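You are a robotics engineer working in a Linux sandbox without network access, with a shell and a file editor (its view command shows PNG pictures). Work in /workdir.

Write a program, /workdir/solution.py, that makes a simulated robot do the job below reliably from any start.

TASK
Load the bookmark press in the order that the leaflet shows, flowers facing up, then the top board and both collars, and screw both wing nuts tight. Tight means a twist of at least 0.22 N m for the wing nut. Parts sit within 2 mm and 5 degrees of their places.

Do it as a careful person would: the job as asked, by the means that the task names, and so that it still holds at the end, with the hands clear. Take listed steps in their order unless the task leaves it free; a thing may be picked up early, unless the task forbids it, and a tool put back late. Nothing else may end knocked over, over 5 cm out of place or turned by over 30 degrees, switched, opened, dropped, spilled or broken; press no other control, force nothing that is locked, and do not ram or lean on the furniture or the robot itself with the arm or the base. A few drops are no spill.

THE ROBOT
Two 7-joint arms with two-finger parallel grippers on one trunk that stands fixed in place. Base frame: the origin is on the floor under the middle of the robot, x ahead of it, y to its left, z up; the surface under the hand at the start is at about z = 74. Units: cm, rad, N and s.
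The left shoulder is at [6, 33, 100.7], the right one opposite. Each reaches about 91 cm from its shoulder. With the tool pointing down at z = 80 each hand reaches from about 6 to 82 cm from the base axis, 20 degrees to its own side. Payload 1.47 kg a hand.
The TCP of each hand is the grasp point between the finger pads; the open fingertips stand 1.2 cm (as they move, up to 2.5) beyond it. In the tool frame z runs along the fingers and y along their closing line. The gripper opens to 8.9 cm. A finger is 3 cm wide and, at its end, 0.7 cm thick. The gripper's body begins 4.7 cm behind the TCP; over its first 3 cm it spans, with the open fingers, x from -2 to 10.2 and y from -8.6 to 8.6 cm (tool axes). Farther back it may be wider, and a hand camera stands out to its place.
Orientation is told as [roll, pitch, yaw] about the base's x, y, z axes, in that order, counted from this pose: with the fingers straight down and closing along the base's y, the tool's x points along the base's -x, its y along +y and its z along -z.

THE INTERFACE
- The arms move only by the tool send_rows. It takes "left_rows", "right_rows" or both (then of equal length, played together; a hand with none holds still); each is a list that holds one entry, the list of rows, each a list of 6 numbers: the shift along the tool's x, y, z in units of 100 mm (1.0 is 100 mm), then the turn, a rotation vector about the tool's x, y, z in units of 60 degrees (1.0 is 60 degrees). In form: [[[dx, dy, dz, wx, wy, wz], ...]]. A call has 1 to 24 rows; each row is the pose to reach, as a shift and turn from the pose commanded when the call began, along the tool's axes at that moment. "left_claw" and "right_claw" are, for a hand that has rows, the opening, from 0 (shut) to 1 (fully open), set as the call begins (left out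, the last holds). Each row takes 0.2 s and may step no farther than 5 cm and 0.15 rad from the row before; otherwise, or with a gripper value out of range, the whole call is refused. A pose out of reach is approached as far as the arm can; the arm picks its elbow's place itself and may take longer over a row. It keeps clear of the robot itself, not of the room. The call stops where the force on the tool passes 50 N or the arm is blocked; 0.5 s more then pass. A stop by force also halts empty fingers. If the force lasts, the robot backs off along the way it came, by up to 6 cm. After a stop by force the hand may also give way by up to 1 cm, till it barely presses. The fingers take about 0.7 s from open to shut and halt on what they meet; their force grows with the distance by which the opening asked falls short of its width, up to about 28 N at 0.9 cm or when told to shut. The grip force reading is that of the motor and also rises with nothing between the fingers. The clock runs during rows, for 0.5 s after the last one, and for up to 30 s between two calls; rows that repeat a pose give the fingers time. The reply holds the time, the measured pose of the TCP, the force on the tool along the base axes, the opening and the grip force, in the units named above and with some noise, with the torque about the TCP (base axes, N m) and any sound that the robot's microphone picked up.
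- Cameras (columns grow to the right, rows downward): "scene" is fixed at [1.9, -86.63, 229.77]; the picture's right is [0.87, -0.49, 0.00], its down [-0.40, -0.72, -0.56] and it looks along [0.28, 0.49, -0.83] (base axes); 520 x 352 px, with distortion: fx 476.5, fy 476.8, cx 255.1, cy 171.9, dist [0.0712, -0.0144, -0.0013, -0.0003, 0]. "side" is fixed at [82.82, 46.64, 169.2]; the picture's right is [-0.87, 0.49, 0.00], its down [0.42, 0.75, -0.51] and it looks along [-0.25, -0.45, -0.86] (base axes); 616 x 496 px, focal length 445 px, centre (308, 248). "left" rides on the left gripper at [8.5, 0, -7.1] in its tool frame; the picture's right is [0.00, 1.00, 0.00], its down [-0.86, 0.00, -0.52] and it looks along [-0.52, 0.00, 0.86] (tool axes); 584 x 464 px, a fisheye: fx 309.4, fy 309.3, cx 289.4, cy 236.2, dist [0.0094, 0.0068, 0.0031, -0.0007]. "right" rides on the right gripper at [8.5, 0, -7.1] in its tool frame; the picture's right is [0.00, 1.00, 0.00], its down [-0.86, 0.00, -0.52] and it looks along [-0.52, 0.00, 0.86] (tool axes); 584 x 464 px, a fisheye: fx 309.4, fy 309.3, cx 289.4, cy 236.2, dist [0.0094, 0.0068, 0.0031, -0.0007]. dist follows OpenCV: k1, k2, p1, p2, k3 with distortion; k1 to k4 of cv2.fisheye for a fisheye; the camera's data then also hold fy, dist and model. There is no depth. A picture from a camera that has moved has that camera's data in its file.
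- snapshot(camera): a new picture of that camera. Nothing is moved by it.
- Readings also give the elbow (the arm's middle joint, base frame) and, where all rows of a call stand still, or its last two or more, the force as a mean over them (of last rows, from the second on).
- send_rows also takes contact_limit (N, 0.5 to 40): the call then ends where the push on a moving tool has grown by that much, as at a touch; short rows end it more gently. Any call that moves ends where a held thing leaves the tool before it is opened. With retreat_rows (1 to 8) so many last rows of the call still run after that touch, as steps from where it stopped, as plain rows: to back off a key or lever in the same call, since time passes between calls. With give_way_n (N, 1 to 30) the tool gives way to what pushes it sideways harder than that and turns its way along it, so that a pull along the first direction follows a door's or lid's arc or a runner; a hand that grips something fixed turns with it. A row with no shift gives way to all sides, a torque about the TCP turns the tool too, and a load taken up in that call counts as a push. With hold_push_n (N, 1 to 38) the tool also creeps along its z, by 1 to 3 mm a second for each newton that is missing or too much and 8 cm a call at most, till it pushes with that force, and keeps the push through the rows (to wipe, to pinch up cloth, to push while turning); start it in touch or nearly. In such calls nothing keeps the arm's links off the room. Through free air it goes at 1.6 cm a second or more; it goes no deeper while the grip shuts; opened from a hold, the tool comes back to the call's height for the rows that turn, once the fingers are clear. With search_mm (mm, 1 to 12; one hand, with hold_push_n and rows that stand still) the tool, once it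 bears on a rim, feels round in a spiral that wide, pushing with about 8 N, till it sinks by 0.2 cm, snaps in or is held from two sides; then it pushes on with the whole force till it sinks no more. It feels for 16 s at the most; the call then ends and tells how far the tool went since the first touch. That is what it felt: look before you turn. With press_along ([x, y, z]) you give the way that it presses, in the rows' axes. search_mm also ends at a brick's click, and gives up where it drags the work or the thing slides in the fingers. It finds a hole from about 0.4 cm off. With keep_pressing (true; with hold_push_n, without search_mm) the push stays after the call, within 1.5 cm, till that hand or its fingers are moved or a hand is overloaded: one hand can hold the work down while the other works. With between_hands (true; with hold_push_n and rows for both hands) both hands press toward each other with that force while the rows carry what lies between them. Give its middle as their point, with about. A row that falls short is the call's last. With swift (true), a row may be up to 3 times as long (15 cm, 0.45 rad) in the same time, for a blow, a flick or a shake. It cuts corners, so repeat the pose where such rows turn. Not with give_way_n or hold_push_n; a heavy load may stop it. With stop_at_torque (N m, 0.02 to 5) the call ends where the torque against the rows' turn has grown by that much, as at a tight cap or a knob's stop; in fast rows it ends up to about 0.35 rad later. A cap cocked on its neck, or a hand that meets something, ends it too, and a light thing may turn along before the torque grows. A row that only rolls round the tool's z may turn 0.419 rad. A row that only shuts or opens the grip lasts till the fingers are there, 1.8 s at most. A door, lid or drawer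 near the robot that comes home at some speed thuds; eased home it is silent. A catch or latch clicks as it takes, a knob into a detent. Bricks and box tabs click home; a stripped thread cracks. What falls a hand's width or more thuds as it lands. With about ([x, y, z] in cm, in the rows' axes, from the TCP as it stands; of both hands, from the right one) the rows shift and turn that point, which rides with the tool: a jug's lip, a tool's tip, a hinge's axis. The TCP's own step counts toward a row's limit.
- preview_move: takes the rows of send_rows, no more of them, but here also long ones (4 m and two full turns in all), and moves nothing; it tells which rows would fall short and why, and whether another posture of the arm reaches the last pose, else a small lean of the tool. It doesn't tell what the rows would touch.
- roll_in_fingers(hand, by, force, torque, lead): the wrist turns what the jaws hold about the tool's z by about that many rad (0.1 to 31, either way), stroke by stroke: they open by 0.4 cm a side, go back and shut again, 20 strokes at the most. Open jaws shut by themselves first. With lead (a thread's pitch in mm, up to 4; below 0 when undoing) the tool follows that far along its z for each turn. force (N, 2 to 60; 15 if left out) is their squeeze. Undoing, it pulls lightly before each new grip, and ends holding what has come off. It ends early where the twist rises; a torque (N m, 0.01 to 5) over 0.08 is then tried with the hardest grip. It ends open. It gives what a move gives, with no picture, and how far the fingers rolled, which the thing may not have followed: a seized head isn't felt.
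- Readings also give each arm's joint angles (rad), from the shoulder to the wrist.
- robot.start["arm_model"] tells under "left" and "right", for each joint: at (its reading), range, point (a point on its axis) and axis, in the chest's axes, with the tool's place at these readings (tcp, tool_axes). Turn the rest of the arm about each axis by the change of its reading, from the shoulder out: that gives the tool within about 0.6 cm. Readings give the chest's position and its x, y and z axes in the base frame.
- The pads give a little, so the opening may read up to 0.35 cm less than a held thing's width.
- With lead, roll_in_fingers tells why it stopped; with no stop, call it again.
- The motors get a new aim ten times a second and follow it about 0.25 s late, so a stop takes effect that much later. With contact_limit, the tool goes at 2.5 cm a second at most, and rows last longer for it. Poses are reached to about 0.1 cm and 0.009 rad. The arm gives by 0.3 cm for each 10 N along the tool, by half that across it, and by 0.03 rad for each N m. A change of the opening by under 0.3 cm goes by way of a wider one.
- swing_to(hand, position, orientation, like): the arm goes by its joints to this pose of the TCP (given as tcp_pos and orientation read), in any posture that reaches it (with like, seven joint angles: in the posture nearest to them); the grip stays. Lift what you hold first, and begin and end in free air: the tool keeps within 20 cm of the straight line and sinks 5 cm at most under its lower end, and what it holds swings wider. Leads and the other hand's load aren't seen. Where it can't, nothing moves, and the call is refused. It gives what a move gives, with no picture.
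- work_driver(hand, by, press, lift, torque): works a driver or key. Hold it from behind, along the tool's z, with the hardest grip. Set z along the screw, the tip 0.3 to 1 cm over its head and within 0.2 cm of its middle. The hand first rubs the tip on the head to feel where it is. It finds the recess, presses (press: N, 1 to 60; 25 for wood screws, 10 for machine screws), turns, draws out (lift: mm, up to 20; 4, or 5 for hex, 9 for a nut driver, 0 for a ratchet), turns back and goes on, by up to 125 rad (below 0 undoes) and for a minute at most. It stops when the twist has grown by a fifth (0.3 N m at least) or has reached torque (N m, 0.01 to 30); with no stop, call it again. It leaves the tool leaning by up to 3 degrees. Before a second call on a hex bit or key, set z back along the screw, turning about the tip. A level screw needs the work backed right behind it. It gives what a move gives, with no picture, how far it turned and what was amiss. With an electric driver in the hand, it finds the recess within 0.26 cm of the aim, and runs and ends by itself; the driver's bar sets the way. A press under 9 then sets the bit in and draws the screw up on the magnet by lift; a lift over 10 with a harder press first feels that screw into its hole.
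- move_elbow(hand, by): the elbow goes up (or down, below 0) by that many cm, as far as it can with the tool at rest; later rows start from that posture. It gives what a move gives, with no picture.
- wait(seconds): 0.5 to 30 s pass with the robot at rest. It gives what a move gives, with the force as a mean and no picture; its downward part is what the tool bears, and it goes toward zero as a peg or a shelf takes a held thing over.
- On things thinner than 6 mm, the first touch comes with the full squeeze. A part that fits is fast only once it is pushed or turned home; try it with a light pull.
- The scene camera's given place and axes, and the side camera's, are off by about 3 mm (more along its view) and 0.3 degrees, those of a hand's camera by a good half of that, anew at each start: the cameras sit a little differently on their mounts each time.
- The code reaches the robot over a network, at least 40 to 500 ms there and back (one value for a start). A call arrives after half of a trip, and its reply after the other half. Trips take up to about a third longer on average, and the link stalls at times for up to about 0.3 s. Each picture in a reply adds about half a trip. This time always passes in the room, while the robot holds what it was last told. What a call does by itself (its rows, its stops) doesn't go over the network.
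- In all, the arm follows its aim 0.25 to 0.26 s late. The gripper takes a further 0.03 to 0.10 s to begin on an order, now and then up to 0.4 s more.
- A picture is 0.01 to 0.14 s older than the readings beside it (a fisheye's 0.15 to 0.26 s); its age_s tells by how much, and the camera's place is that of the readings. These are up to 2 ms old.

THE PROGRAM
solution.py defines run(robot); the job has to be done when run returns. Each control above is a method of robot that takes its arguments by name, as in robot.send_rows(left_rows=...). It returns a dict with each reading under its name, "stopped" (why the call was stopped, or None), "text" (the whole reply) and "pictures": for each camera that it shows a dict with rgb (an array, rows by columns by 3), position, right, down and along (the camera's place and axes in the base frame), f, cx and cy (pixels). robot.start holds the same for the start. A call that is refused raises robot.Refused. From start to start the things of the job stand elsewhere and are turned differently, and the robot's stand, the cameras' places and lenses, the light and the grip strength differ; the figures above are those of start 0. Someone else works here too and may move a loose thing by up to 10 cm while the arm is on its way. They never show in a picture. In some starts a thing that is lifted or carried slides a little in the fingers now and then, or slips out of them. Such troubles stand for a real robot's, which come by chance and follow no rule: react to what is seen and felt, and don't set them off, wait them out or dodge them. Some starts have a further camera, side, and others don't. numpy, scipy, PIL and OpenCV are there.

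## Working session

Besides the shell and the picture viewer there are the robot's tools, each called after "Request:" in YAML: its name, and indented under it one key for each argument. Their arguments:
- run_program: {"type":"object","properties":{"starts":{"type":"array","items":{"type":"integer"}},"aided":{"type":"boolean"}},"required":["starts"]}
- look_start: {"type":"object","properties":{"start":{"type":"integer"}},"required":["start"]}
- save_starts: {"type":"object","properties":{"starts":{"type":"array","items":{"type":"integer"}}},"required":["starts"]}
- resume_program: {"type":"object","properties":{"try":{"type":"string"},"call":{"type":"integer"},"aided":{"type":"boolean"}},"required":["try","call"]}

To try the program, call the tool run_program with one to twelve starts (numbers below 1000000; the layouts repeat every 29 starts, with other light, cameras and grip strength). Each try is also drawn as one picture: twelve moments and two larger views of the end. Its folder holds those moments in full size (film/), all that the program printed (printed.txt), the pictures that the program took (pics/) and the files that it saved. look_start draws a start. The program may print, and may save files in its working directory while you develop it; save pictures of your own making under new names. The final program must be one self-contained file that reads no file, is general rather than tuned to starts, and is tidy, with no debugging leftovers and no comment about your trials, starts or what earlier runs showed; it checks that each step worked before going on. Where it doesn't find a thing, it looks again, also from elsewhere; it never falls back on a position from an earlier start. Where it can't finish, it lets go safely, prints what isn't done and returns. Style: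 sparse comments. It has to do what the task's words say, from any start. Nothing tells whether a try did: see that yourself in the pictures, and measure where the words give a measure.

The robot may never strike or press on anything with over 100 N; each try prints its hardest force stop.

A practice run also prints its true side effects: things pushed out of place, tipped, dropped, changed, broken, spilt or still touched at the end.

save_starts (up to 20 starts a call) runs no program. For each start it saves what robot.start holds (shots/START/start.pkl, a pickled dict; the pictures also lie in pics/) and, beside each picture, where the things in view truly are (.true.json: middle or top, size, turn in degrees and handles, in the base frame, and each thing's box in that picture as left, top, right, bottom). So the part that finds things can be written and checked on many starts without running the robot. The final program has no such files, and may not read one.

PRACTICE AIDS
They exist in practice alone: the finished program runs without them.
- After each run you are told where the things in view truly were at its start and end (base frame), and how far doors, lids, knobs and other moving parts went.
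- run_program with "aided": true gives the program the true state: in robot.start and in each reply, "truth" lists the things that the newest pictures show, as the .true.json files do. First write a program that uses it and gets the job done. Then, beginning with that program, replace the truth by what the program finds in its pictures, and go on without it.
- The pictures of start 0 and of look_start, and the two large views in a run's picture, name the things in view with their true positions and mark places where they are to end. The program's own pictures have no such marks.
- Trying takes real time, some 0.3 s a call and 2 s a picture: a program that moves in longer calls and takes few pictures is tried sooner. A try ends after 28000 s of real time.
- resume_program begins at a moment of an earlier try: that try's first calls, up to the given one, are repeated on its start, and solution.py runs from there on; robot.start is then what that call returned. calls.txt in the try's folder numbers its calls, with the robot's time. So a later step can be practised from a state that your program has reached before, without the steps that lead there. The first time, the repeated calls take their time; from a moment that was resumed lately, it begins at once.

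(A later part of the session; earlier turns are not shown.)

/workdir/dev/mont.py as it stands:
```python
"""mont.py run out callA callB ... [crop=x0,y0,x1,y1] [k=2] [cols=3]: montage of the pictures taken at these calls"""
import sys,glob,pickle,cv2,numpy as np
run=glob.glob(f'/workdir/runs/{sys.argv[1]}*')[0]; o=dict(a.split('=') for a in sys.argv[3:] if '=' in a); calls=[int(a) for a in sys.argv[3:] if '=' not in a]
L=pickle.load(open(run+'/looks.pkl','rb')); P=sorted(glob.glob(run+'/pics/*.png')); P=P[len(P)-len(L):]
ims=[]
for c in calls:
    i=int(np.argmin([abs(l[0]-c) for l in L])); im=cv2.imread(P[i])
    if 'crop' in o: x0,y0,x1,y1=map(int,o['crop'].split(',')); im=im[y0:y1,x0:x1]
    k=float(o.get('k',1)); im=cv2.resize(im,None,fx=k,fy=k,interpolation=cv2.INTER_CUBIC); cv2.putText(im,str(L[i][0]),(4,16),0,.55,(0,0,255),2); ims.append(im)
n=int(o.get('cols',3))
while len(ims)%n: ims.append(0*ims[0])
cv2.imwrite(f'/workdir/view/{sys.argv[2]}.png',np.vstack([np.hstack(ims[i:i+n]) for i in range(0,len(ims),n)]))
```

Request:
run_program:
  starts: [348,350,351,352,353,356,358,360,362,364,366,368]
  aided: true

```text
start 348: the program ran to its end; ended at 933 s after 283 calls; force stops 0; side effects: none; picture: runs/022_start348/film.png
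truly, at the start (base frame, cm): press base middle [45.9, 0.6, 77.6], turned -161.0 degrees; felt pad middle [66.6, 26.7, 75.4], turned -99.0 degrees; pink blotter middle [51.1, -30.3, 75.3], turned -81.0 degrees; corrugated card middle [50.4, 29.4, 75.4], turned -99.0 degrees; white blotter middle [58.5, 28.1, 75.3], turned -99.0 degrees; corrugated card middle [59.2, -29.0, 75.4], turned -81.0 degrees; blue blotter middle [43.0, -31.6, 75.3], turned -81.0 degrees; felt pad middle [67.3, -27.6, 75.4], turned -81.0 degrees; top board middle [74.7, 25.4, 75.8], turned -99.0 degrees; brass collar middle [88.3, 27.1, 74.5], turned -155.0 degrees; brass collar middle [60.9, -2.5, 74.5], turned 4.0 degrees; wing nut middle [77.2, 3.5, 75.0], turned 58.0 degrees; wing nut middle [71.4, 8.8, 75.0], turned -34.0 degrees; layer rest middle [55.1, -29.6, 74.6], turned -81.0 degrees
truly, at the end (base frame, cm): press base middle [45.9, 0.6, 77.6], turned -161.0 degrees; felt pad middle [66.6, 26.7, 75.4], turned -99.0 degrees; pink blotter middle [51.1, -30.3, 75.3], turned -81.0 degrees; corrugated card middle [50.4, 29.4, 75.4], turned -99.0 degrees; white blotter middle [58.5, 28.1, 75.3], turned -99.0 degrees; corrugated card middle [59.2, -29.0, 75.4], turned -81.0 degrees; blue blotter middle [43.0, -31.6, 75.3], turned -81.0 degrees; felt pad middle [67.3, -27.6, 75.4], turned -81.0 degrees; top board middle [74.7, 25.4, 75.8], turned -99.0 degrees; brass collar middle [88.3, 27.1, 74.5], turned -155.0 degrees; brass collar middle [60.9, -2.5, 74.5], turned 4.0 degrees; wing nut middle [31.1, 23.5, 74.6], turned 48.0 degrees; wing nut middle [71.4, 8.8, 75.0], turned -34.0 degrees; layer rest middle [55.1, -29.6, 74.6], turned -81.0 degrees
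FAILED nut 2 gave up
FAILED collar 0 no collar is to be seen
FAILED nut 0 no nut is to be seen
FAILED collar 0 no collar is to be seen

start 350: the program ran to its end; ended at 869 s after 250 calls; force stops 0; side effects: none; picture: runs/022_start350/film.png
truly, at the start (base frame, cm): press base middle [64.1, -2.7, 77.6], turned -107.0 degrees; felt pad middle [64.8, 24.2, 75.4], turned -87.0 degrees; pink blotter middle [59.8, -31.7, 75.3], turned -82.0 degrees; corrugated card middle [48.5, 23.4, 75.4], turned -87.0 degrees; white blotter middle [56.6, 23.8, 75.3], turned -87.0 degrees; corrugated card middle [67.9, -30.5, 75.4], turned -82.0 degrees; blue blotter middle [51.7, -32.8, 75.3], turned -82.0 degrees; felt pad middle [76.0, -29.4, 75.4], turned -82.0 degrees; top board middle [73.0, 24.7, 75.8], turned -87.0 degrees; brass collar middle [48.8, 7.0, 74.5], turned 128.0 degrees; brass collar middle [48.2, -12.3, 74.5], turned -104.0 degrees; wing nut middle [79.9, -8.2, 75.0], turned 11.0 degrees; wing nut middle [46.5, -1.9, 75.0], turned 33.0 degrees; layer rest middle [60.7, 24.0, 74.6], turned -87.0 degrees
truly, at the end (base frame, cm): press base middle [64.1, -2.7, 77.6], turned -107.0 degrees; felt pad middle [64.8, 24.2, 75.4], turned -87.0 degrees; pink blotter middle [59.8, -31.7, 75.3], turned -82.0 degrees; corrugated card middle [48.5, 23.4, 75.4], turned -87.0 degrees; white blotter middle [56.6, 23.8, 75.3], turned -87.0 degrees; corrugated card middle [67.9, -30.5, 75.4], turned -82.0 degrees; blue blotter middle [51.7, -32.8, 75.3], turned -82.0 degrees; felt pad middle [76.0, -29.4, 75.4], turned -82.0 degrees; top board middle [73.0, 24.7, 75.8], turned -87.0 degrees; brass collar middle [48.8, 7.0, 74.5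], turned 128.0 degrees; brass collar middle [48.2, -12.3, 74.5], turned -104.0 degrees; wing nut middle [79.9, -8.2, 75.0], turned 11.0 degrees; wing nut middle [48.0, -1.9, 75.0], turned -96.0 degrees
FAILED nut 2 gave up
FAILED collar 0 the collar could not be gripped
FAILED nut 0 gave up
FAILED collar 0 no collar is to be seen

start 351: the program ran to its end; ended at 816 s after 235 calls; force stops 0; side effects: none; picture: runs/022_start351/film.png
truly, at the start (base frame, cm): press base middle [37.5, 16.4, 77.6], turned 162.0 degrees; felt pad middle [55.2, 38.7, 75.4], turned -111.0 degrees; pink blotter middle [48.1, -10.5, 75.3], turned -80.0 degrees; corrugated card middle [39.8, 44.6, 75.4], turned -111.0 degrees; white blotter middle [47.5, 41.7, 75.3], turned -111.0 degrees; corrugated card middle [56.2, -9.2, 75.4], turned -80.0 degrees; blue blotter middle [40.1, -11.9, 75.3], turned -80.0 degrees; felt pad middle [64.3, -7.8, 75.4], turned -80.0 degrees; top board middle [62.8, 35.8, 75.8], turned -111.0 degrees; brass collar middle [65.1, 13.4, 74.5], turned 87.0 degrees; brass collar middle [62.1, 9.3, 74.5], turned -58.0 degrees; wing nut middle [70.1, 10.8, 75.0], turned 47.0 degrees; wing nut middle [72.4, -5.4, 75.0], turned 82.0 degrees; layer rest middle [52.2, -9.8, 74.6], turned -80.0 degrees; layer rest middle [51.3, 40.2, 74.6], turned -111.0 degrees
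truly, at the end (base frame, cm): press base middle [37.5, 16.4, 77.6], turned 162.0 degrees; felt pad middle [55.2, 38.7, 75.4], turned -111.0 degrees; pink blotter middle [48.1, -10.5, 75.3], turned -80.0 degrees; corrugated card middle [39.8, 44.6, 75.4], turned -111.0 degrees; white blotter middle [47.5, 41.7, 75.3], turned -111.0 degrees; corrugated card middle [56.2, -9.2, 75.4], turned -80.0 degrees; blue blotter middle [40.1, -11.9, 75.3], turned -80.0 degrees; felt pad middle [64.3, -7.8, 75.4], turned -80.0 degrees; top board middle [62.8, 35.8, 75.8], turned -111.0 degrees; brass collar middle [65.1, 13.4, 74.5], turned 87.0 degrees; brass collar middle [62.1, 9.3, 74.5], turned -58.0 degrees; wing nut middle [70.9, 18.0, 75.0], turned 30.0 degrees; wing nut middle [72.4, -5.4, 75.0], turned 82.0 degrees; layer rest middle [51.3, 40.2, 74.6], turned -111.0 degrees
FAILED collar 0 the collar lies where no grip gets it
FAILED nut 0 no nut is to be seen
FAILED collar 0 no collar is to be seen

start 352: the program ran to its end; ended at 922 s after 294 calls; force stops 0; side effects: none; picture: runs/022_start352/film.png
truly, at the start (base frame, cm): press base middle [45.7, 11.3, 77.6], turned 179.0 degrees; felt pad middle [59.4, 37.1, 75.4], turned -90.0 degrees; pink blotter middle [46.3, -20.9, 75.3], turned -104.0 degrees; corrugated card middle [43.0, 37.0, 75.4], turned -90.0 degrees; white blotter middle [51.2, 37.1, 75.3], turned -90.0 degrees; corrugated card middle [54.3, -22.9, 75.4], turned -104.0 degrees; blue blotter middle [38.4, -18.9, 75.3], turned -104.0 degrees; felt pad middle [62.3, -24.9, 75.4], turned -104.0 degrees; top board middle [67.6, 37.1, 75.8], turned -90.0 degrees; brass collar middle [77.8, 27.6, 74.5], turned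 76.0 degrees; brass collar middle [62.3, 2.7, 74.5], turned 87.0 degrees; wing nut middle [75.6, 8.6, 75.0], turned -165.0 degrees; wing nut middle [71.5, 2.9, 75.0], turned 103.0 degrees; layer rest middle [55.3, 37.1, 74.6], turned -90.0 degrees; layer rest middle [50.3, -21.9, 74.6], turned -104.0 degrees
truly, at the end (base frame, cm): press base middle [45.7, 11.3, 77.6], turned 179.0 degrees; felt pad middle [59.4, 37.1, 75.4], turned -90.0 degrees; pink blotter middle [46.2, -22.5, 75.3], turned -106.0 degrees; corrugated card middle [43.0, 37.0, 75.4], turned -90.0 degrees; white blotter middle [51.2, 37.1, 75.3], turned -90.0 degrees; corrugated card middle [54.3, -22.9, 75.4], turned -104.0 degrees; blue blotter middle [38.4, -18.9, 75.3], turned -104.0 degrees; felt pad middle [62.3, -24.9, 75.4], turned -104.0 degrees; top board middle [67.6, 37.1, 75.8], turned -90.0 degrees; brass collar middle [77.8, 27.6, 74.5], turned 76.0 degrees; brass collar middle [62.3, 2.7, 74.5], turned 87.0 degrees; wing nut middle [56.0, -9.0, 75.0], turned 150.0 degrees; wing nut middle [71.5, 2.9, 75.0], turned 103.0 degrees; layer rest middle [55.3, 37.1, 74.6], turned -90.0 degrees; layer rest middle [50.3, -21.9, 74.6], turned -104.0 degrees
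FAILED collar 0 no collar is to be seen
FAILED nut 0 no nut is to be seen
FAILED collar 0 no collar is to be seen

start 353: the program ran to its end; ended at 1125 s after 336 calls; force stops 0; side effects: none; picture: runs/022_start353/film.png
truly, at the start (base frame, cm): press base middle [45.4, -8.1, 77.6], turned -67.0 degrees; felt pad middle [65.4, 17.4, 75.4], turned -94.0 degrees; pink blotter middle [58.5, -39.2, 75.3], turned -96.0 degrees; corrugated card middle [49.1, 18.6, 75.4], turned -94.0 degrees; white blotter middle [57.2, 18.0, 75.3], turned -94.0 degrees; corrugated card middle [66.6, -40.1, 75.4], turned -96.0 degrees; blue blotter middle [50.3, -38.3, 75.3], turned -96.0 degrees; felt pad middle [74.8, -41.0, 75.4], turned -96.0 degrees; top board middle [88.1, 21.3, 74.6], turned 29.0 degrees; brass collar middle [67.6, -17.2, 74.5], turned 20.0 degrees; brass collar middle [60.2, -11.6, 74.5], turned -163.0 degrees; wing nut middle [73.2, -8.6, 75.0], turned 6.0 degrees; wing nut middle [78.6, -25.3, 75.0], turned -154.0 degrees; layer rest middle [61.3, 17.7, 74.6], turned -94.0 degrees; layer rest middle [62.5, -39.7, 74.6], turned -96.0 degrees
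truly, at the end (base frame, cm): press base middle [45.4, -8.1, 77.6], turned -67.0 degrees; felt pad middle [65.4, 17.4, 75.4], turned -94.0 degrees; pink blotter middle [58.5, -39.2, 75.3], turned -96.0 degrees; corrugated card middle [49.1, 18.6, 75.4], turned -94.0 degrees; white blotter middle [57.2, 18.0, 75.3], turned -94.0 degrees; corrugated card middle [66.6, -40.1, 75.4], turned -96.0 degrees; blue blotter middle [50.3, -38.3, 75.3], turned -96.0 degrees; felt pad middle [74.8, -41.0, 75.4], turned -96.0 degrees; top board middle [88.1, 21.3, 74.6], turned 29.0 degrees; brass collar middle [67.6, -17.2, 74.5], turned 20.0 degrees; brass collar middle [44.0, -20.9, 74.5], turned -7.0 degrees; wing nut middle [30.2, -14.7, 74.6], turned -153.0 degrees; wing nut middle [78.6, -25.3, 75.0], turned -154.0 degrees
FAILED nut 1 gave up
FAILED nut 0 no nut is to be seen
FAILED collar 0 gave up

start 356: the program ran to its end; ended at 898 s after 362 calls; force stops 0; side effects: none; picture: runs/022_start356/film.png
truly, at the start (base frame, cm): press base middle [35.6, -5.5, 77.6], turned 178.0 degrees; felt pad middle [63.9, 21.7, 75.4], turned -95.0 degrees; pink blotter middle [50.4, -37.3, 75.3], turned -86.0 degrees; corrugated card middle [47.5, 23.0, 75.4], turned -95.0 degrees; white blotter middle [55.7, 22.3, 75.3], turned -95.0 degrees; corrugated card middle [58.6, -36.8, 75.4], turned -86.0 degrees; blue blotter middle [42.3, -37.8, 75.3], turned -86.0 degrees; felt pad middle [66.8, -36.3, 75.4], turned -86.0 degrees; top board middle [72.1, 21.0, 75.8], turned -95.0 degrees; brass collar middle [60.5, -9.3, 74.5], turned -161.0 degrees; brass collar middle [50.1, -14.5, 74.5], turned -33.0 degrees; wing nut middle [68.4, -1.3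, 75.0], turned 23.0 degrees; wing nut middle [54.9, -1.3, 75.0], turned 141.0 degrees; layer rest middle [59.8, 22.0, 74.6], turned -95.0 degrees; layer rest middle [54.5, -37.0, 74.6], turned -86.0 degrees
truly, at the end (base frame, cm): press base middle [35.6, -5.5, 77.6], turned 178.0 degrees; felt pad middle [63.9, 21.7, 75.4], turned -95.0 degrees; pink blotter middle [50.4, -37.3, 75.3], turned -86.0 degrees; corrugated card middle [47.5, 23.0, 75.4], turned -95.0 degrees; white blotter middle [55.7, 22.3, 75.3], turned -95.0 degrees; corrugated card middle [58.6, -36.8, 75.4], turned -86.0 degrees; blue blotter middle [42.3, -37.8, 75.3], turned -86.0 degrees; felt pad middle [66.8, -36.3, 75.4], turned -86.0 degrees; top board middle [72.1, 21.0, 75.8], turned -95.0 degrees; brass collar middle [38.1, 3.0, 74.5], turned -7.0 degrees; brass collar middle [50.1, -14.5, 74.5], turned -33.0 degrees; wing nut middle [44.1, -18.0, 75.0], turned 151.0 degrees; wing nut middle [59.0, -6.1, 75.0], turned 0.0 degrees; layer rest middle [54.5, -37.0, 74.6], turned -86.0 degrees
FAILED collar 0 the collar lies where no grip gets it

start 358: the program ran to its end; ended at 954 s after 284 calls; force stops 0; side effects: none; picture: runs/022_start358/film.png
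truly, at the start (base frame, cm): press base middle [55.2, 10.4, 77.6], turned -173.0 degrees; felt pad middle [60.4, 33.4, 75.4], turned -90.0 degrees; pink blotter middle [50.7, -24.0, 75.3], turned -85.0 degrees; corrugated card middle [44.0, 33.4, 75.4], turned -90.0 degrees; white blotter middle [52.2, 33.4, 75.3], turned -90.0 degrees; corrugated card middle [58.8, -23.3, 75.4], turned -85.0 degrees; blue blotter middle [42.5, -24.8, 75.3], turned -85.0 degrees; felt pad middle [67.0, -22.5, 75.4], turned -85.0 degrees; top board middle [79.7, 39.4, 74.6], turned 133.0 degrees; brass collar middle [43.7, -5.6, 74.5], turned 5.0 degrees; brass collar middle [34.8, 6.1, 74.5], turned 121.0 degrees; wing nut middle [52.4, 18.7, 75.0], turned -4.0 degrees; wing nut middle [59.4, -7.3, 75.0], turned 176.0 degrees; layer rest middle [56.3, 33.4, 74.6], turned -90.0 degrees; layer rest middle [54.8, -23.6, 74.6], turned -85.0 degrees
truly, at the end (base frame, cm): press base middle [55.2, 10.4, 77.6], turned -173.0 degrees; felt pad middle [60.4, 33.4, 75.4], turned -90.0 degrees; pink blotter middle [50.7, -24.0, 75.3], turned -85.0 degrees; corrugated card middle [44.0, 33.4, 75.4], turned -90.0 degrees; white blotter middle [52.2, 33.4, 75.3], turned -90.0 degrees; corrugated card middle [58.8, -23.3, 75.4], turned -85.0 degrees; blue blotter middle [42.5, -24.8, 75.3], turned -85.0 degrees; felt pad middle [67.0, -22.5, 75.4], turned -85.0 degrees; top board middle [79.7, 39.4, 74.6], turned 133.0 degrees; brass collar middle [43.7, -5.6, 74.5], turned 5.0 degrees; brass collar middle [34.8, 6.1, 74.5], turned 121.0 degrees; wing nut middle [52.9, 3.0, 75.0], turned -30.0 degrees; wing nut middle [59.4, -7.3, 75.0], turned 176.0 degrees; layer rest middle [56.3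, 33.4, 74.6], turned -90.0 degrees; layer rest middle [54.8, -23.6, 74.6], turned -85.0 degrees
FAILED collar 0 no collar is to be seen
FAILED nut 0 no nut is to be seen
FAILED collar 0 the collar lies where no grip gets it

start 360: the program ran to its end; ended at 849 s after 246 calls; force stops 0; side effects: none; picture: runs/022_start360/film.png
truly, at the start (base frame, cm): press base middle [53.4, -1.4, 77.6], turned 96.0 degrees; felt pad middle [60.1, 26.4, 75.4], turned -102.0 degrees; pink blotter middle [50.9, -32.4, 75.3], turned -110.0 degrees; corrugated card middle [44.1, 30.0, 75.4], turned -102.0 degrees; white blotter middle [52.1, 28.2, 75.3], turned -102.0 degrees; corrugated card middle [58.6, -35.2, 75.4], turned -110.0 degrees; blue blotter middle [43.2, -29.6, 75.3], turned -110.0 degrees; felt pad middle [66.3, -38.0, 75.4], turned -110.0 degrees; top board middle [84.5, 31.1, 74.6], turned 124.0 degrees; brass collar middle [84.5, -31.0, 74.5], turned 29.0 degrees; brass collar middle [71.0, -19.0, 74.5], turned 69.0 degrees; wing nut middle [62.9, -3.4, 75.0], turned -20.0 degrees; wing nut middle [43.9, 1.7, 75.0], turned 135.0 degrees; layer rest middle [54.8, -33.8, 74.6], turned -110.0 degrees; layer rest middle [56.1, 27.3, 74.6], turned -102.0 degrees
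truly, at the end (base frame, cm): press base middle [53.4, -1.4, 77.6], turned 96.0 degrees; felt pad middle [60.1, 26.4, 75.4], turned -102.0 degrees; pink blotter middle [50.9, -32.4, 75.3], turned -110.0 degrees; corrugated card middle [44.1, 30.0, 75.4], turned -102.0 degrees; white blotter middle [52.1, 28.2, 75.3], turned -102.0 degrees; corrugated card middle [58.6, -35.2, 75.4], turned -110.0 degrees; blue blotter middle [43.2, -29.6, 75.3], turned -110.0 degrees; felt pad middle [66.3, -38.0, 75.4], turned -110.0 degrees; top board middle [84.5, 31.1, 74.6], turned 124.0 degrees; brass collar middle [84.5, -31.0, 74.5], turned 29.0 degrees; brass collar middle [71.0, -19.0, 74.5], turned 69.0 degrees; wing nut middle [62.3, -9.9, 74.6], turned 13.0 degrees; wing nut middle [43.9, 1.7, 75.0], turned 135.0 degrees; layer rest middle [54.8, -33.8, 74.6], turned -110.0 degrees; layer rest middle [56.1, 27.3, 74.6], turned -102.0 degrees
FAILED nut 4 gave up
FAILED collar 0 no collar is to be seen
FAILED nut 0 no nut is to be seen
FAILED collar 0 no collar is to be seen

start 362: the program ran to its end; ended at 676 s after 211 calls; force stops 0; side effects: none; picture: runs/022_start362/film.png
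truly, at the start (base frame, cm): press base middle [46.8, -13.2, 77.6], turned 9.0 degrees; felt pad middle [65.0, 22.9, 75.4], turned -86.0 degrees; pink blotter middle [55.6, -30.4, 75.3], turned -93.0 degrees; corrugated card middle [48.7, 21.7, 75.4], turned -86.0 degrees; white blotter middle [56.8, 22.3, 75.3], turned -86.0 degrees; corrugated card middle [63.8, -30.9, 75.4], turned -93.0 degrees; blue blotter middle [47.4, -30.0, 75.3], turned -93.0 degrees; felt pad middle [72.0, -31.3, 75.4], turned -93.0 degrees; top board middle [86.5, 26.4, 74.9], turned 177.0 degrees; brass collar middle [57.3, 8.8, 74.5], turned 47.0 degrees; brass collar middle [58.8, -5.6, 74.5], turned -87.0 degrees; wing nut middle [70.3, 0.9, 75.0], turned 31.0 degrees; wing nut middle [41.9, 0.7, 75.0], turned 69.0 degrees; layer rest middle [59.7, -30.7, 74.6], turned -93.0 degrees; layer rest middle [60.9, 22.6, 74.6], turned -86.0 degrees
truly, at the end (base frame, cm): press base middle [46.8, -13.2, 77.6], turned 9.0 degrees; felt pad middle [65.0, 22.9, 75.4], turned -86.0 degrees; pink blotter middle [55.6, -30.4, 75.3], turned -93.0 degrees; corrugated card middle [48.7, 21.7, 75.4], turned -86.0 degrees; white blotter middle [56.8, 22.3, 75.3], turned -86.0 degrees; corrugated card middle [63.8, -30.9, 75.4], turned -93.0 degrees; blue blotter middle [47.4, -30.0, 75.3], turned -93.0 degrees; felt pad middle [72.0, -31.3, 75.4], turned -93.0 degrees; top board middle [86.5, 26.4, 74.9], turned 177.0 degrees; brass collar middle [57.3, 8.8, 74.5], turned 47.0 degrees; brass collar middle [58.8, -5.6, 74.5], turned -87.0 degrees; wing nut middle [38.0, 14.9, 75.0], turned -60.0 degrees; wing nut middle [41.9, 0.7, 75.0], turned 69.0 degrees
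FAILED collar 0 the collar lies where no grip gets it
FAILED nut 0 no nut is to be seen
FAILED collar 0 no collar is to be seen

start 364: the program ran to its end; ended at 702 s after 227 calls; force stops 0; side effects: none; picture: runs/022_start364/film.png
truly, at the start (base frame, cm): press base middle [43.9, 1.4, 77.6], turned -24.0 degrees; felt pad middle [59.5, 22.5, 75.4], turned -102.0 degrees; pink blotter middle [54.6, -26.6, 75.3], turned -82.0 degrees; corrugated card middle [43.5, 25.9, 75.4], turned -102.0 degrees; white blotter middle [51.5, 24.2, 75.3], turned -102.0 degrees; corrugated card middle [62.7, -25.5, 75.4], turned -82.0 degrees; blue blotter middle [46.5, -27.7, 75.3], turned -82.0 degrees; felt pad middle [70.9, -24.4, 75.4], turned -82.0 degrees; top board middle [81.0, 32.4, 74.6], turned 138.0 degrees; brass collar middle [76.3, 14.0, 74.5], turned -36.0 degrees; brass collar middle [66.9, -5.0, 74.5], turned -143.0 degrees; wing nut middle [50.9, -9.5, 75.0], turned 56.0 degrees; wing nut middle [59.1, -0.2, 75.0], turned 173.0 degrees; layer rest middle [58.7, -26.1, 74.6], turned -82.0 degrees; layer rest middle [55.5, 23.3, 74.6], turned -102.0 degrees
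truly, at the end (base frame, cm): press base middle [43.9, 1.4, 77.6], turned -24.0 degrees; felt pad middle [59.5, 22.5, 75.4], turned -102.0 degrees; pink blotter middle [54.6, -26.6, 75.3], turned -82.0 degrees; corrugated card middle [43.5, 25.9, 75.4], turned -102.0 degrees; white blotter middle [51.5, 24.2, 75.3], turned -102.0 degrees; corrugated card middle [62.7, -25.5, 75.4], turned -82.0 degrees; blue blotter middle [46.5, -27.7, 75.3], turned -82.0 degrees; felt pad middle [70.9, -24.4, 75.4], turned -82.0 degrees; top board middle [81.0, 32.4, 74.6], turned 138.0 degrees; brass collar middle [76.3, 14.0, 74.5], turned -36.0 degrees; brass collar middle [38.0, -15.0, 74.5], turned 105.0 degrees; wing nut middle [44.0, -9.0, 75.0], turned 1.0 degrees; wing nut middle [59.1, -0.2, 75.0], turned 173.0 degrees
FAILED nut 0 no nut is to be seen
FAILED collar 0 no collar is to be seen

start 366: the program ran to its end; ended at 1799 s after 556 calls; force stops 0; side effects: none; picture: runs/022_start366/film.png
truly, at the start (base frame, cm): press base middle [50.0, -0.5, 77.6], turned 10.0 degrees; felt pad middle [61.2, 27.8, 75.4], turned -80.0 degrees; pink blotter middle [46.4, -30.7, 75.3], turned -81.0 degrees; corrugated card middle [45.0, 25.0, 75.4], turned -80.0 degrees; white blotter middle [53.1, 26.4, 75.3], turned -80.0 degrees; corrugated card middle [54.5, -29.4, 75.4], turned -81.0 degrees; blue blotter middle [38.3, -31.9, 75.3], turned -81.0 degrees; felt pad middle [62.6, -28.2, 75.4], turned -81.0 degrees; top board middle [82.0, 36.0, 74.9], turned 38.0 degrees; brass collar middle [72.1, 12.4, 74.5], turned -137.0 degrees; brass collar middle [69.0, -3.2, 74.5], turned 36.0 degrees; wing nut middle [53.4, 11.1, 75.0],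 turned -23.0 degrees; wing nut middle [70.8, -13.5, 75.0], turned 122.0 degrees; layer rest middle [50.4, -30.0, 74.6], turned -81.0 degrees; layer rest middle [57.1, 27.1, 74.6], turned -80.0 degrees
truly, at the end (base frame, cm): press base middle [50.0, -0.5, 77.6], turned 10.0 degrees; felt pad middle [61.2, 27.8, 75.4], turned -80.0 degrees; pink blotter middle [46.4, -30.7, 75.3], turned -81.0 degrees; corrugated card middle [45.0, 25.0, 75.4], turned -80.0 degrees; white blotter middle [53.1, 26.4, 75.3], turned -80.0 degrees; corrugated card middle [54.5, -29.4, 75.4], turned -81.0 degrees; blue blotter middle [38.3, -31.9, 75.3], turned -81.0 degrees; felt pad middle [62.6, -28.2, 75.4], turned -81.0 degrees; top board middle [82.0, 36.0, 74.9], turned 38.0 degrees; brass collar middle [72.1, 12.4, 74.5], turned -137.0 degrees; brass collar middle [59.0, -6.0, 74.5], turned -76.0 degrees; wing nut middle [38.1, -8.9, 75.0], turned -89.0 degrees; wing nut middle [70.8, -13.5, 75.0], turned 122.0 degrees; layer rest middle [50.4, -30.0, 74.6], turned -81.0 degrees; layer rest middle [57.1, 27.1, 74.6], turned -80.0 degrees
FAILED nut 0 gave up
FAILED collar 0 no collar is to be seen

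start 368: the program crashed; ended at 168 s after 70 calls; force stops 0; side effects: none; picture: runs/022_start368/film.png
truly, at the start (base frame, cm): press base middle [55.1, -4.6, 77.6], turned -91.0 degrees; felt pad middle [63.6, 25.2, 75.4], turned -81.0 degrees; pink blotter middle [47.2, -34.1, 75.3], turned -102.0 degrees; corrugated card middle [47.4, 22.7, 75.4], turned -81.0 degrees; white blotter middle [55.5, 23.9, 75.3], turned -81.0 degrees; corrugated card middle [55.2, -35.9, 75.4], turned -102.0 degrees; blue blotter middle [39.2, -32.4, 75.3], turned -102.0 degrees; felt pad middle [63.2, -37.6, 75.4], turned -102.0 degrees; top board middle [75.3, 30.0, 75.8], turned -86.0 degrees; brass collar middle [65.0, 3.0, 74.5], turned -159.0 degrees; brass collar middle [62.5, 7.1, 74.5], turned 79.0 degrees; wing nut middle [47.7, 2.8, 75.0], turned -114.0 degrees; wing nut middle [74.9, 11.8, 75.0], turned 99.0 degrees; layer rest middle [51.2, -35.0, 74.6], turned -102.0 degrees; layer rest middle [59.6, 24.5, 74.6], turned -81.0 degrees
truly, at the end (base frame, cm): press base middle [55.1, -4.6, 77.6], turned -91.0 degrees; felt pad middle [63.6, 25.2, 75.4], turned -81.0 degrees; pink blotter middle [47.2, -34.1, 75.3], turned -102.0 degrees; corrugated card middle [47.4, 22.7, 75.4], turned -81.0 degrees; white blotter middle [55.5, 23.9, 75.3], turned -81.0 degrees; corrugated card middle [55.2, -35.9, 75.4], turned -102.0 degrees; blue blotter middle [39.2, -32.4, 75.3], turned -102.0 degrees; felt pad middle [63.2, -37.6, 75.4], turned -102.0 degrees; top board middle [75.3, 30.0, 75.8], turned -86.0 degrees; brass collar middle [65.0, 3.0, 74.5], turned -159.0 degrees; brass collar middle [62.5, 7.1, 74.5], turned 79.0 degrees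; wing nut middle [47.7, 2.8, 75.0], turned -114.0 degrees; wing nut middle [42.3, -9.8, 75.0], turned -160.0 degrees; layer rest middle [51.2, -35.0, 74.6], turned -102.0 degrees; layer rest middle [59.6, 24.5, 74.6], turned -81.0 degrees
Traceback (most recent call last):
  File "solution.py", line 1951, in run
    if not job.travel(arm, tool.moved(-5 * d + max(0, 8 - h) * UP)): continue
           ~~~~~~~~~~^^^^^^^^^^^^^^^^^^^^^^^^^^^^^^^^^^^^^^^^^^^^^^
  File "solution.py", line 1188, in travel
    if not arm.go(*self.route(arm, target), opening=None if arm.held else FULL_OPENING):
           ~~~~~~^^^^^^^^^^^^^^^^^^^^^^^^^^^^^^^^^^^^^^^^^^^^^^^^^^^^^^^^^^^^^^^^^^^^^^
  File "solution.py", line 823, in go
    return self.play(poses[1:], opening, **options)
           ~~~~~~~~~^^^^^^^^^^^^^^^^^^^^^^^^^^^^^^^
  File "solution.py", line 805, in play
    self.check_hold()
    ~~~~~~~~~~~~~~~^^
  File "solution.py", line 817, in check_hold
    raise Lost(where)
<run_path>.Lost: [ 40.742 -12.268  81.755]
```

```bash
cd /workdir && for d in runs/022_start3{48,50,51,52,53,56}; do echo == $d; grep -E "INJECT|TRUTH|GOT|LOST|FAILED|overhead|fetch|restage|UNREA|drag|shove" $d/log.txt | sed 's/np.float[0-9]*//g; s/array//g' | awk '/INJECT/{f=1} f' | awk '/FAILED/{print; exit} {print}' | cut -c1-170 | head -42; done
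```

```text
== runs/022_start348
[56] INJECT nut [38. 26. 74.] h 8.206 v 2.223
[58] TRUTH [('nut', [41.3, 29.6, 75.0], 10)]
[58] fetch nut [41.271 29.682 73.999] left True cost 0.000 skew 0.000 [0.    0.    2.727]
[65] TRUTH [('nut', [41.3, 29.6, 75.1], 10)]
[66] GOT nut 1
[69] INJECT nut [38. 24. 74.] h 9.913 v 1.060
[71] TRUTH [('nut', [31.1, 23.5, 74.6], 48)]
[73] fetch nut [31.033 23.834 74.   ] right False cost 0 skew 0.000 [0.093 0.    2.711]
[79] overhead []
[79] LOST nut [31.033 23.834 74.   ]
[85] fetch nut [30.84  23.643 74.   ] right False cost 0 skew 0.000 [0.093 0.    2.711]
[91] overhead []
[91] LOST nut [30.84  23.643 74.   ]
[97] fetch nut [30.986 23.869 74.   ] right False cost 0 skew 0.000 [0.093 0.    2.711]
[103] overhead []
[103] LOST nut [30.986 23.869 74.   ]
[109] fetch nut [30.931 23.693 74.   ] right False cost 0 skew 0.000 [0.093 0.    2.711]
[115] overhead []
[115] LOST nut [30.931 23.693 74.   ]
[121] fetch nut [30.952 23.674 74.   ] right False cost 0 skew 0.000 [0.093 0.    2.711]
[127] overhead []
[127] LOST nut [30.952 23.674 74.   ]
[133] fetch nut [31.086 23.839 74.   ] right False cost 0 skew 0.000 [0.093 0.    2.711]
[139] overhead []
[139] LOST nut [31.086 23.839 74.   ]
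[145] fetch nut [30.945 23.608 74.   ] right False cost 0 skew 0.000 [0.093 0.    2.711]
[151] overhead []
[151] LOST nut [30.945 23.608 74.   ]
[158] fetch nut [30.962 23.745 74.   ] right False cost 0 skew 0.000 [0.093 0.    2.711]
[165] overhead []
[165] LOST nut [30.962 23.745 74.   ]
[171] FAILED nut gave up
== runs/022_start350
[42] INJECT nut [38.  8. 74.] h 9.273 v 2.201
[45] TRUTH [('nut', [42.5, 6.3, 75.0], 79)]
[45] fetch nut [42.461  6.266 74.   ] left True cost 0.000 skew 0.000 [-0.    -0.     2.727]
[52] TRUTH [('nut', [42.4, 6.3, 75.1], 79)]
[53] GOT nut 1
[56] INJECT nut [48. -2. 74.] h 8.209 v 2.217
[60] TRUTH [('nut', [48.0, -1.9, 75.0], -96)]
[60] fetch nut [47.65  -2.233 74.   ] right True cost 0.000 skew 0.000 [0.    0.    2.727]
[62] LOST nut [47.65  -2.233 74.   ]
[64] fetch nut [47.67  -2.236 74.   ] right True cost 0.000 skew 0.000 [0.    0.    2.727]
[66] LOST nut [47.67  -2.236 74.   ]
[68] fetch nut [47.673 -2.238 74.   ] right True cost 0.000 skew 0.000 [0.    0.    2.727]
[70] LOST nut [47.673 -2.238 74.   ]
[72] fetch nut [47.64  -2.233 74.   ] right True cost 0.000 skew 0.000 [0.    0.    2.727]
[74] LOST nut [47.64  -2.233 74.   ]
[76] fetch nut [47.648 -2.231 74.   ] right True cost 0.000 skew 0.000 [0.    0.    2.727]
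[78] LOST nut [47.648 -2.231 74.   ]
[80] fetch nut [47.677 -2.203 74.   ] right True cost 0.000 skew 0.000 [0.    0.    2.727]
[82] LOST nut [47.677 -2.203 74.   ]
[84] fetch nut [47.658 -2.198 74.   ] right True cost 0.000 skew 0.000 [0.    0.    2.727]
[86] LOST nut [47.658 -2.198 74.   ]
[88] fetch nut [47.665 -2.227 74.   ] right True cost 0.000 skew 0.000 [0.    0.    2.727]
[90] LOST nut [47.665 -2.227 74.   ]
[92] FAILED nut gave up
== runs/022_start351
[44] INJECT nut [58. 18. 74.] h 6.122 v 1.737
[46] TRUTH [('nut', [62.7, 18.1, 75.0], -8)]
[46] fetch nut [62.721 18.099 73.999] left True cost 0.000 skew 0.000 [-0.    -0.     2.727]
[53] TRUTH [('nut', [62.7, 18.1, 75.1], -8)]
[54] GOT nut 1
[57] INJECT nut [68. 22. 74.] h 6.414 v 0.148
[59] TRUTH [('nut', [62.9, 21.6, 75.0], 33)]
[59] fetch nut [62.929 21.555 74.   ] left True cost 0.000 skew 0.000 [0.    0.    2.727]
[67] GOT nut 2
[70] INJECT nut [56. 20. 74.] h 7.490 v 0.840
[72] TRUTH [('nut', [51.1, 20.1, 75.0], -76)]
[72] fetch nut [51.148 20.1   74.   ] left True cost 0.000 skew 0.000 [-0.    -0.     2.727]
[79] TRUTH [('nut', [51.1, 20.1, 75.1], -76)]
[80] GOT nut 3
[83] INJECT nut [70. 22. 74.] h 6.774 v 1.271
[85] TRUTH [('nut', [73.2, 18.6, 75.0], 38)]
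[85] fetch nut [73.221 18.619 74.   ] left True cost 0.000 skew 0.000 [0.    0.    2.727]
[92] TRUTH [('nut', [73.2, 18.6, 75.1], 38)]
[93] GOT nut 4
[93] restage [71. 18. 74.]
[116] drag toppled collar [ 45.387 -17.317  74.   ] 0.000 0.000 7.000 4.712 0.000 0 0.000 left [ 45.387 -24.317  74.   ] 1.728
[121] overhead [('toppled collar', ([48.049, -8.353, 74.   ]), (0.0), (0.75004923))]
[121] LOST collar [ 45.387 -17.317  74.   ]
[162] FAILED collar the collar lies where no grip gets it
== runs/022_start352
[48] INJECT nut [48.  0. 74.] h 11.228 v 2.808
[50] TRUTH [('nut', [51.2, 1.7, 75.0], -13)]
[50] fetch nut [51.181  1.631 74.   ] left True cost 0.000 skew 0.000 [-0.    -0.     2.727]
[57] TRUTH [('nut', [51.1, 1.6, 75.1], -13)]
[58] GOT nut 1
[61] INJECT nut [48.  0. 74.] h 11.974 v 0.168
[63] TRUTH [('nut', [51.6, -3.5, 75.0], -19)]
[63] fetch nut [51.524 -3.512 74.   ] left True cost 0.000 skew 0.000 [-0.    -0.     2.727]
[70] TRUTH [('nut', [51.6, -3.5, 75.1], -19)]
[71] GOT nut 2
[74] INJECT nut [64. 18. 74.] h 7.496 v 2.684
[76] TRUTH [('nut', [65.5, 21.2, 75.0], -61)]
[76] fetch nut [65.436 21.158 74.   ] left True cost 0.000 skew 0.000 [-0.    -0.     2.727]
[83] TRUTH [('nut', [65.4, 21.1, 75.1], -61)]
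[84] GOT nut 3
[87] INJECT nut [46. -2. 74.] h 12.577 v 2.672
[90] TRUTH [('nut', [52.5, -10.9, 74.6], -93)]
[90] drag toppled nut [ 52.577 -10.6    74.   ] 0.000 0.000 3.000 1.178 0.000 0 0.000 left [53.725 -7.829 74.   ] -0.314
[95] overhead [('collar', ([62.249,  2.634, 74.   ]), (-8.891590270853112e-11), (1.0325155)), ('toppled nut', ([ 52.506, -10.982,  74.   ]), (0.0), (0.72466224)), ('toppl
[95] drag toppled nut [ 52.506 -10.982  74.   ] 0.000 0.000 3.000 1.571 0.000 0 0.000 left [52.506 -7.982 74.   ] 0.000
[99] overhead [('collar', ([62.255,  2.615, 74.   ]), (-7.11903329775858e-11), (1.0210493)), ('toppled nut', ([ 52.521, -11.037,  74.   ]), (0.0), (0.72390753)), ('topple
[104] LOST nut [52.506 -7.982 74.   ]
[107] TRUTH [('nut', [52.2, -10.6, 74.7], -96)]
[107] shove toppled nut [ 52.127 -10.771  74.   ] 0.000 10.000 -1.000 2.100 1.570 left [ 62.127 -10.771  74.   ]
[112] overhead [('collar', ([62.232,  2.634, 74.   ]), (-1.812663690077528e-10), (1.0119989)), ('toppled nut', ([ 52.275, -10.775,  74.   ]), (0.0), (0.72718114)), ('topp
[117] LOST nut [ 62.127 -10.771  74.   ]
[120] TRUTH [('nut', [53.5, -11.5, 74.7], -150)]
[120] fetch nut [ 55.059 -11.119  74.   ] right False cost 5.450 skew 1.350 [0.001 0.004 2.977]
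[122] LOST nut [ 55.059 -11.119  74.   ]
[125] drag toppled nut [ 53.466 -11.54   74.   ] 0.000 0.000 3.000 0.785 0.000 0 0.000 right [55.588 -9.419 74.   ] -1.100
[129] overhead [('toppled nut', ([ 53.461, -11.604,  74.   ]), (-1.0995574287564276), (0.7259372)), ('toppled collar', ([ 44.461, -14.154,  74.   ]), (1.413716694115407),
[134] LOST nut [55.588 -9.419 74.   ]
[136] TRUTH [('nut', [53.8, -11.8, 74.6], -146)]
[136] drag toppled nut [ 53.762 -11.872  74.   ] 0.000 0.000 3.000 1.178 0.000 0.350 1.570 right [54.91 -9.1  74.  ] -0.942
[140] overhead [('toppled collar', ([ 51.877, -15.979,  74.   ]), (1.2566370614359172), (0.7157894))]
[140] LOST nut [ 53.762 -11.872  74.   ]
[142] drag toppled nut [ 53.852 -11.855  74.   ] 0.000 0.000 3.000 1.178 0.000 0.350 1.570 right [55.    -9.083 74.   ] -1.100
[142] drag toppled nut [ 53.852 -11.855  74.   ] 0.000 0.000 5.000 0.785 0.000 0.350 1.570 right [57.387 -8.319 74.   ] -1.100
[146] overhead [('toppled collar', ([ 47.622, -16.655,  74.   ]), (1.0995574287564276), (0.7576885)), ('toppled collar', ([ 51.822, -15.905,  74.   ]), (1.256637061435917
[146] LOST nut [ 53.852 -11.855  74.   ]
[148] drag toppled nut [ 53.726 -11.941  74.   ] 0.000 0.000 3.000 1.178 0.000 0.350 1.570 right [54.874 -9.169 74.   ] -0.942
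[152] overhead [('toppled nut', ([ 53.807, -11.969,  74.   ]), (-1.0995574287564276), (0.71655273)), ('toppled collar', ([ 51.857, -15.869,  74.   ]), (1.2566370614359172
== runs/022_start353
[56] INJECT nut [ 38. -22.  74.] h 10.904 v 2.913
[58] TRUTH [('nut', [32.8, -17.9, 74.7], -129)]
[58] fetch nut [ 32.585 -18.064  74.   ] right False cost 0 skew 0.000 [0.093 0.    2.711]
[62] overhead []
[62] LOST nut [ 32.585 -18.064  74.   ]
[64] fetch nut [ 32.766 -18.13   74.   ] right False cost 0 skew 0.000 [0.093 0.    2.711]
[68] overhead []
[68] LOST nut [ 32.766 -18.13   74.   ]
[70] fetch nut [ 32.795 -18.108  74.   ] right False cost 0 skew 0.000 [0.093 0.    2.711]
[74] overhead [('toppled nut', ([ 32.815, -18.148,  74.   ]), (-0.6283185307179588), (0.723086))]
[80] fetch nut [ 32.815 -18.148  74.   ] right False cost 0 skew 0.000 [0.093 0.    2.711]
[83] TRUTH [('nut', [30.2, -14.7, 74.6], -153)]
[84] overhead []
[84] LOST nut [ 32.815 -18.148  74.   ]
[86] fetch nut [ 30.22  -14.652  74.   ] right False cost 0 skew 0.000 [0.093 0.    2.711]
[90] overhead []
[90] LOST nut [ 30.22  -14.652  74.   ]
[92] fetch nut [ 30.265 -14.642  74.   ] right False cost 0 skew 0.000 [0.093 0.    2.711]
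[96] overhead []
[96] LOST nut [ 30.265 -14.642  74.   ]
[98] fetch nut [ 30.183 -14.61   74.   ] right False cost 0 skew 0.000 [0.093 0.    2.711]
[102] overhead []
[102] LOST nut [ 30.183 -14.61   74.   ]
[104] fetch nut [ 30.265 -14.701  74.   ] right False cost 0 skew 0.000 [0.093 0.    2.711]
[108] overhead []
[108] LOST nut [ 30.265 -14.701  74.   ]
[110] fetch nut [ 30.269 -14.648  74.   ] right False cost 0 skew 0.000 [0.093 0.    2.711]
[114] overhead []
[114] LOST nut [ 30.269 -14.648  74.   ]
[116] FAILED nut gave up
== runs/022_start356
[42] INJECT nut [ 38. -20.  74.] h 10.012 v 1.214
[44] TRUTH [('nut', [42.0, -23.0, 75.0], -16)]
[44] fetch nut [ 41.965 -22.986  73.999] right True cost 0.000 skew 0.000 [-0.    -0.     2.727]
[46] TRUTH [('nut', [48.2, -18.0, 75.0], -18)]
[46] LOST nut [ 41.965 -22.986  73.999]
[48] fetch nut [ 48.152 -18.004  74.   ] right False cost 2.900 skew 0.500 [0.039 0.021 3.088]
[55] TRUTH [('nut', [48.0, -17.9, 75.1], -7)]
[56] restage [ 47. -18.  74.]
[62] fetch nut [ 47. -18.  74.] right True cost 0.000 skew 0.000 [-0.    -0.     2.727]
[64] TRUTH [('nut', [47.1, -18.0, 75.0], -11)]
[64] fetch nut [ 47.    -17.935  74.003] right False cost 0.400 skew 0.000 [ 0.004 -0.     2.864]
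[71] TRUTH [('nut', [47.0, -18.0, 75.1], -11)]
[72] restage [ 47. -18.  74.]
[78] fetch nut [ 47. -18.  74.] right True cost 0.000 skew 0.000 [-0.    -0.     2.727]
[80] TRUTH [('nut', [47.1, -17.9, 75.0], 0)]
[86] GOT nut 1
[89] INJECT nut [ 40. -18.  74.] h 10.770 v 2.270
[91] TRUTH [('nut', [41.2, -19.0, 74.7], 154)]
[91] fetch nut [ 41.21  -19.039  74.   ] right False cost 0 skew 0.000 [0.093 0.    2.711]
[95] overhead [('toppled nut', ([ 41.22 , -18.914,  74.   ]), (1.0995574287564276), (0.72390234))]
[100] restage [ 41. -21.  74.]
[106] fetch nut [ 41. -21.  74.] right True cost 0.000 skew 0.000 [-0.    -0.     2.727]
[108] TRUTH [('nut', [41.1, -21.0, 75.0], 175)]
[108] fetch nut [ 41.038 -20.975  74.   ] right True cost 0.000 skew 0.000 [-0.    -0.     2.727]
[115] TRUTH [('nut', [41.1, -21.0, 75.1], 175)]
[116] GOT nut 2
[119] INJECT nut [ 40. -18.  74.] h 9.970 v 0.588
[121] TRUTH [('nut', [35.5, -16.2, 75.0], -111)]
[121] fetch nut [ 35.465 -16.1    74.   ] right True cost 0.000 skew 0.000 [0.    0.    2.727]
[128] TRUTH [('nut', [35.5, -16.2, 75.1], -111)]
[129] GOT nut 3
[132] INJECT nut [ 38. -20.  74.] h 6.259 v 0.381
[134] TRUTH [('nut', [43.1, -21.8, 74.6], 124)]
[134] fetch nut [ 42.734 -21.848  74.   ] left False cost 0 skew 0.000 [0.093 0.    2.711]
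[140] overhead [('collar', ([ 50.036, -14.486,  74.   ]), (-6.22984813349883e-11), (1.0881779)), ('nut', ([54.859, -1.289, 74.001]), (2.441849585685722), (0.8990262)), ('
[145] restage [ 44. -18.  74.]
[150] fetch nut [ 44. -18.  74.] left True cost 0.000 skew 0.000 [0.    0.    2.727]
[152] TRUTH [('nut', [42.4, -19.0, 74.7], 138)]
[152] LOST nut [ 44. -18.  74.]
[155] fetch nut [ 42.2   -19.024  74.   ] left False cost 0 skew 0.000 [0.093 0.    2.711]
[161] overhead [('collar', ([ 50.031, -14.464,  74.   ]), (-3.155178993611956e-11), (1.1166508)), ('nut', ([54.833, -1.291, 74.001]), (2.4952989824986096), (0.90684944)),
[166] restage [ 44. -18.  74.]
```

```bash
cd /workdir && python dev/mont.py 022_start348 m1 73 78 90 k=1 cols=3 && python dev/mont.py 022_start350 m2 58 60 62 k=1 cols=3 && python dev/mont.py 022_start353 m3 61 73 83 k=1 cols=3 && python - <<'E'
import cv2,numpy as np
cv2.imwrite('/workdir/view/a.png',np.vstack([cv2.imread(f'/workdir/view/m{i}.png') for i in (1,2,3)]))
E
sed -n '/^\[73\]/,/^\[80\]/p' runs/022_start348/log.txt | cut -c1-200;  sed -n '/^\[74\]/,/^\[84\]/p' runs/022_start353/log.txt | cut -c1-200
```

```text
[73] toppled? toppled collar [58.933 21.434 74.   ] 1.885 0.299 -0.011 -0.001
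[73] toppled? toppled collar [56.083 22.334 74.   ] 0.471 0.266 -0.012 -0.000
[73] toppled? toppled collar [57.883 23.234 74.   ] 1.257 0.226 -0.034 -1.229
[73] toppled? toppled collar [58.933 25.634 74.   ] 2.199 0.430 -0.005 -0.002
[73] toppled? toppled nut [58.783 18.134 74.   ] 4.712 0.191 -0.018 -0.002
[73] toppled? toppled nut [55.783 19.034 74.   ] 0.628 0.229 -0.015 -0.002
[73] toppled? toppled nut [31.033 23.834 74.   ] 2.670 0.351 0.218 -0.206
[73] toppled? toppled nut [56.533 24.284 74.   ] 2.985 0.131 -0.000 0.000
[73] toppled? toppled nut [45.733 26.534 74.   ] 3.770 0.190 -0.011 -0.383
[73] toppled? toppled nut [46.183 29.684 74.   ] 4.084 0.175 -0.025 -0.352
[73] searched nut [(array([31.033, 23.834, 74.   ]), np.float64(0.0), np.float32(0.73512185))]
[73] fetch nut [31.033 23.834 74.   ] right False cost 0 skew 0.000 [0.093 0.    2.711]
[74]  mv l 12 [ 27.06  46.03 101.95] err [ 0.06  0.03 -0.05] op 8.89 F [ 1.4 -0.7 -0.1] Tz 0.00 sag 0.34 J7 0.27 {left_claw:1.000} 
[75]  mv r 24 [30.87 21.11 82.42] err [ 0.08  0.03 -0.1 ] op 8.82 F [0.9 0.2 0.7] Tz -0.01 sag 0.44 J7 -0.94 {right_claw:1.000} 
[76]  mv r 7 [30.92 23.92 81.57] err [-0.03  0.04 -0.14] op 8.82 F [-0.6 -0.7 -0.1] Tz -0.01 sag 0.48 J7 -1.05 {right_claw:1.000} 
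[77]  mv r 19 [27.57 16.06 84.97] err [-0.05  0.01 -0.03] op 8.82 F [ 0.6 -0.9  0.3] Tz -0.01 sag 0.22 J7 0.19 {right_claw:1.000} 
[79]  mv r 19 [30.96 23.84 81.67] err [ 0.02 -0.06  0.03] op 8.82 F [-0.3 -0.3  1.1] Tz -0.05 sag 0.49 J7 -1.05 {right_claw:1.000} 
[79] toppled? toppled nut [22.368 21.382 74.   ] 0.000 0.201 -0.107 -0.243
[79] toppled? toppled nut [30.918 23.782 74.   ] 2.670 0.163 0.055 -0.257
[79] overhead []
[79] LOST nut [31.033 23.834 74.   ]
[80]  mv r 24 [ 27.18 -43.17 101.08] err [ 0.02  0.04 -0.11] op 8.82 F [ 0.  -0.1  0.1] Tz -0.01 sag 0.04 J7 0.00 {right_claw:1.000} 
[74]  mv r 15 [ 32.85 -18.22  81.75] err [-0.02 -0.05  0.03] op 8.83 F [ 0.1  0.1 -0.2] Tz 0.02 sag 0.06 J7 0.65 {right_claw:1.000} 
[74] toppled? toppled nut [ 32.815 -18.148  74.   ] 5.655 0.231 0.107 -0.205
[74] overhead [('toppled nut', array([ 32.815, -18.148,  74.   ]), np.float64(-0.6283185307179588), np.float32(0.723086))]
[75]  mv r 8 [ 32.84 -18.18  79.44] err [-0.05  0.02  0.03] op 5.60 F [-0.1  0.1 -0.4] Tz 0.03 sag 0.05 J7 0.76 {right_claw:0.632} 
[76]  mv r 8 [ 32.92 -18.16  76.7 ] err [ 0.03  0.04 -0.01] op 5.60 F [-0.2 -0.3 -0.3] Tz -0.02 sag 0.02 J7 0.75 {contact_limit:4.000} 
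[77]  mv r 4 [ 33.23 -17.99  77.08] err [0.33 0.2  0.37] op 2.60 F [1.6 0.8 7.7] Tz 0.02 sag 0.02 J7 0.75 {right_claw:0.284} 
[78]  mv r 4 [ 33.16 -18.07  77.06] err [0.26 0.12 0.35] op 1.43 F [1.2 1.2 6.6] Tz 0.02 sag 0.02 J7 0.75 {right_claw:0.000} 
[79]  mv r 4 [ 33.12 -18.09  77.08] err [0.22 0.1  0.37] op 5.63 F [-0.5 -0.3 -1. ] Tz -0.01 sag 0.02 J7 0.75 {right_claw:0.632} 
[80]  mv r 8 [ 32.93 -18.22  81.75] err [ 0.04 -0.02  0.04] op 5.63 F [ 0.8 -0.2 -0.2] Tz 0.01 sag 0.06 J7 0.76  
[80] fetch nut [ 32.815 -18.148  74.   ] right False cost 0 skew 0.000 [0.093 0.    2.711]
[81]  mv r 2 [ 32.91 -18.22  81.73] err [ 0.02 -0.02  0.02] op 8.85 F [-0.3 -0.4 -0.5] Tz 0.02 sag 0.06 J7 0.76 {right_claw:1.000} 
[82]  mv r 16 [ 25.35 -22.24  84.96] err [-0.02  0.   -0.04] op 8.85 F [ 0.  -0.4  0.5] Tz 0.03 sag 0.13 J7 -0.14 {right_claw:1.000} 
[83] TRUTH [('nut', [30.2, -14.7, 74.6], -153)]
[84]  mv r 16 [ 32.82 -18.18  81.71] err [-0.08  0.03 -0.01] op 8.85 F [-0.7 -0.2  0.1] Tz 0.01 sag 0.07 J7 0.76 {right_claw:1.000} 
```

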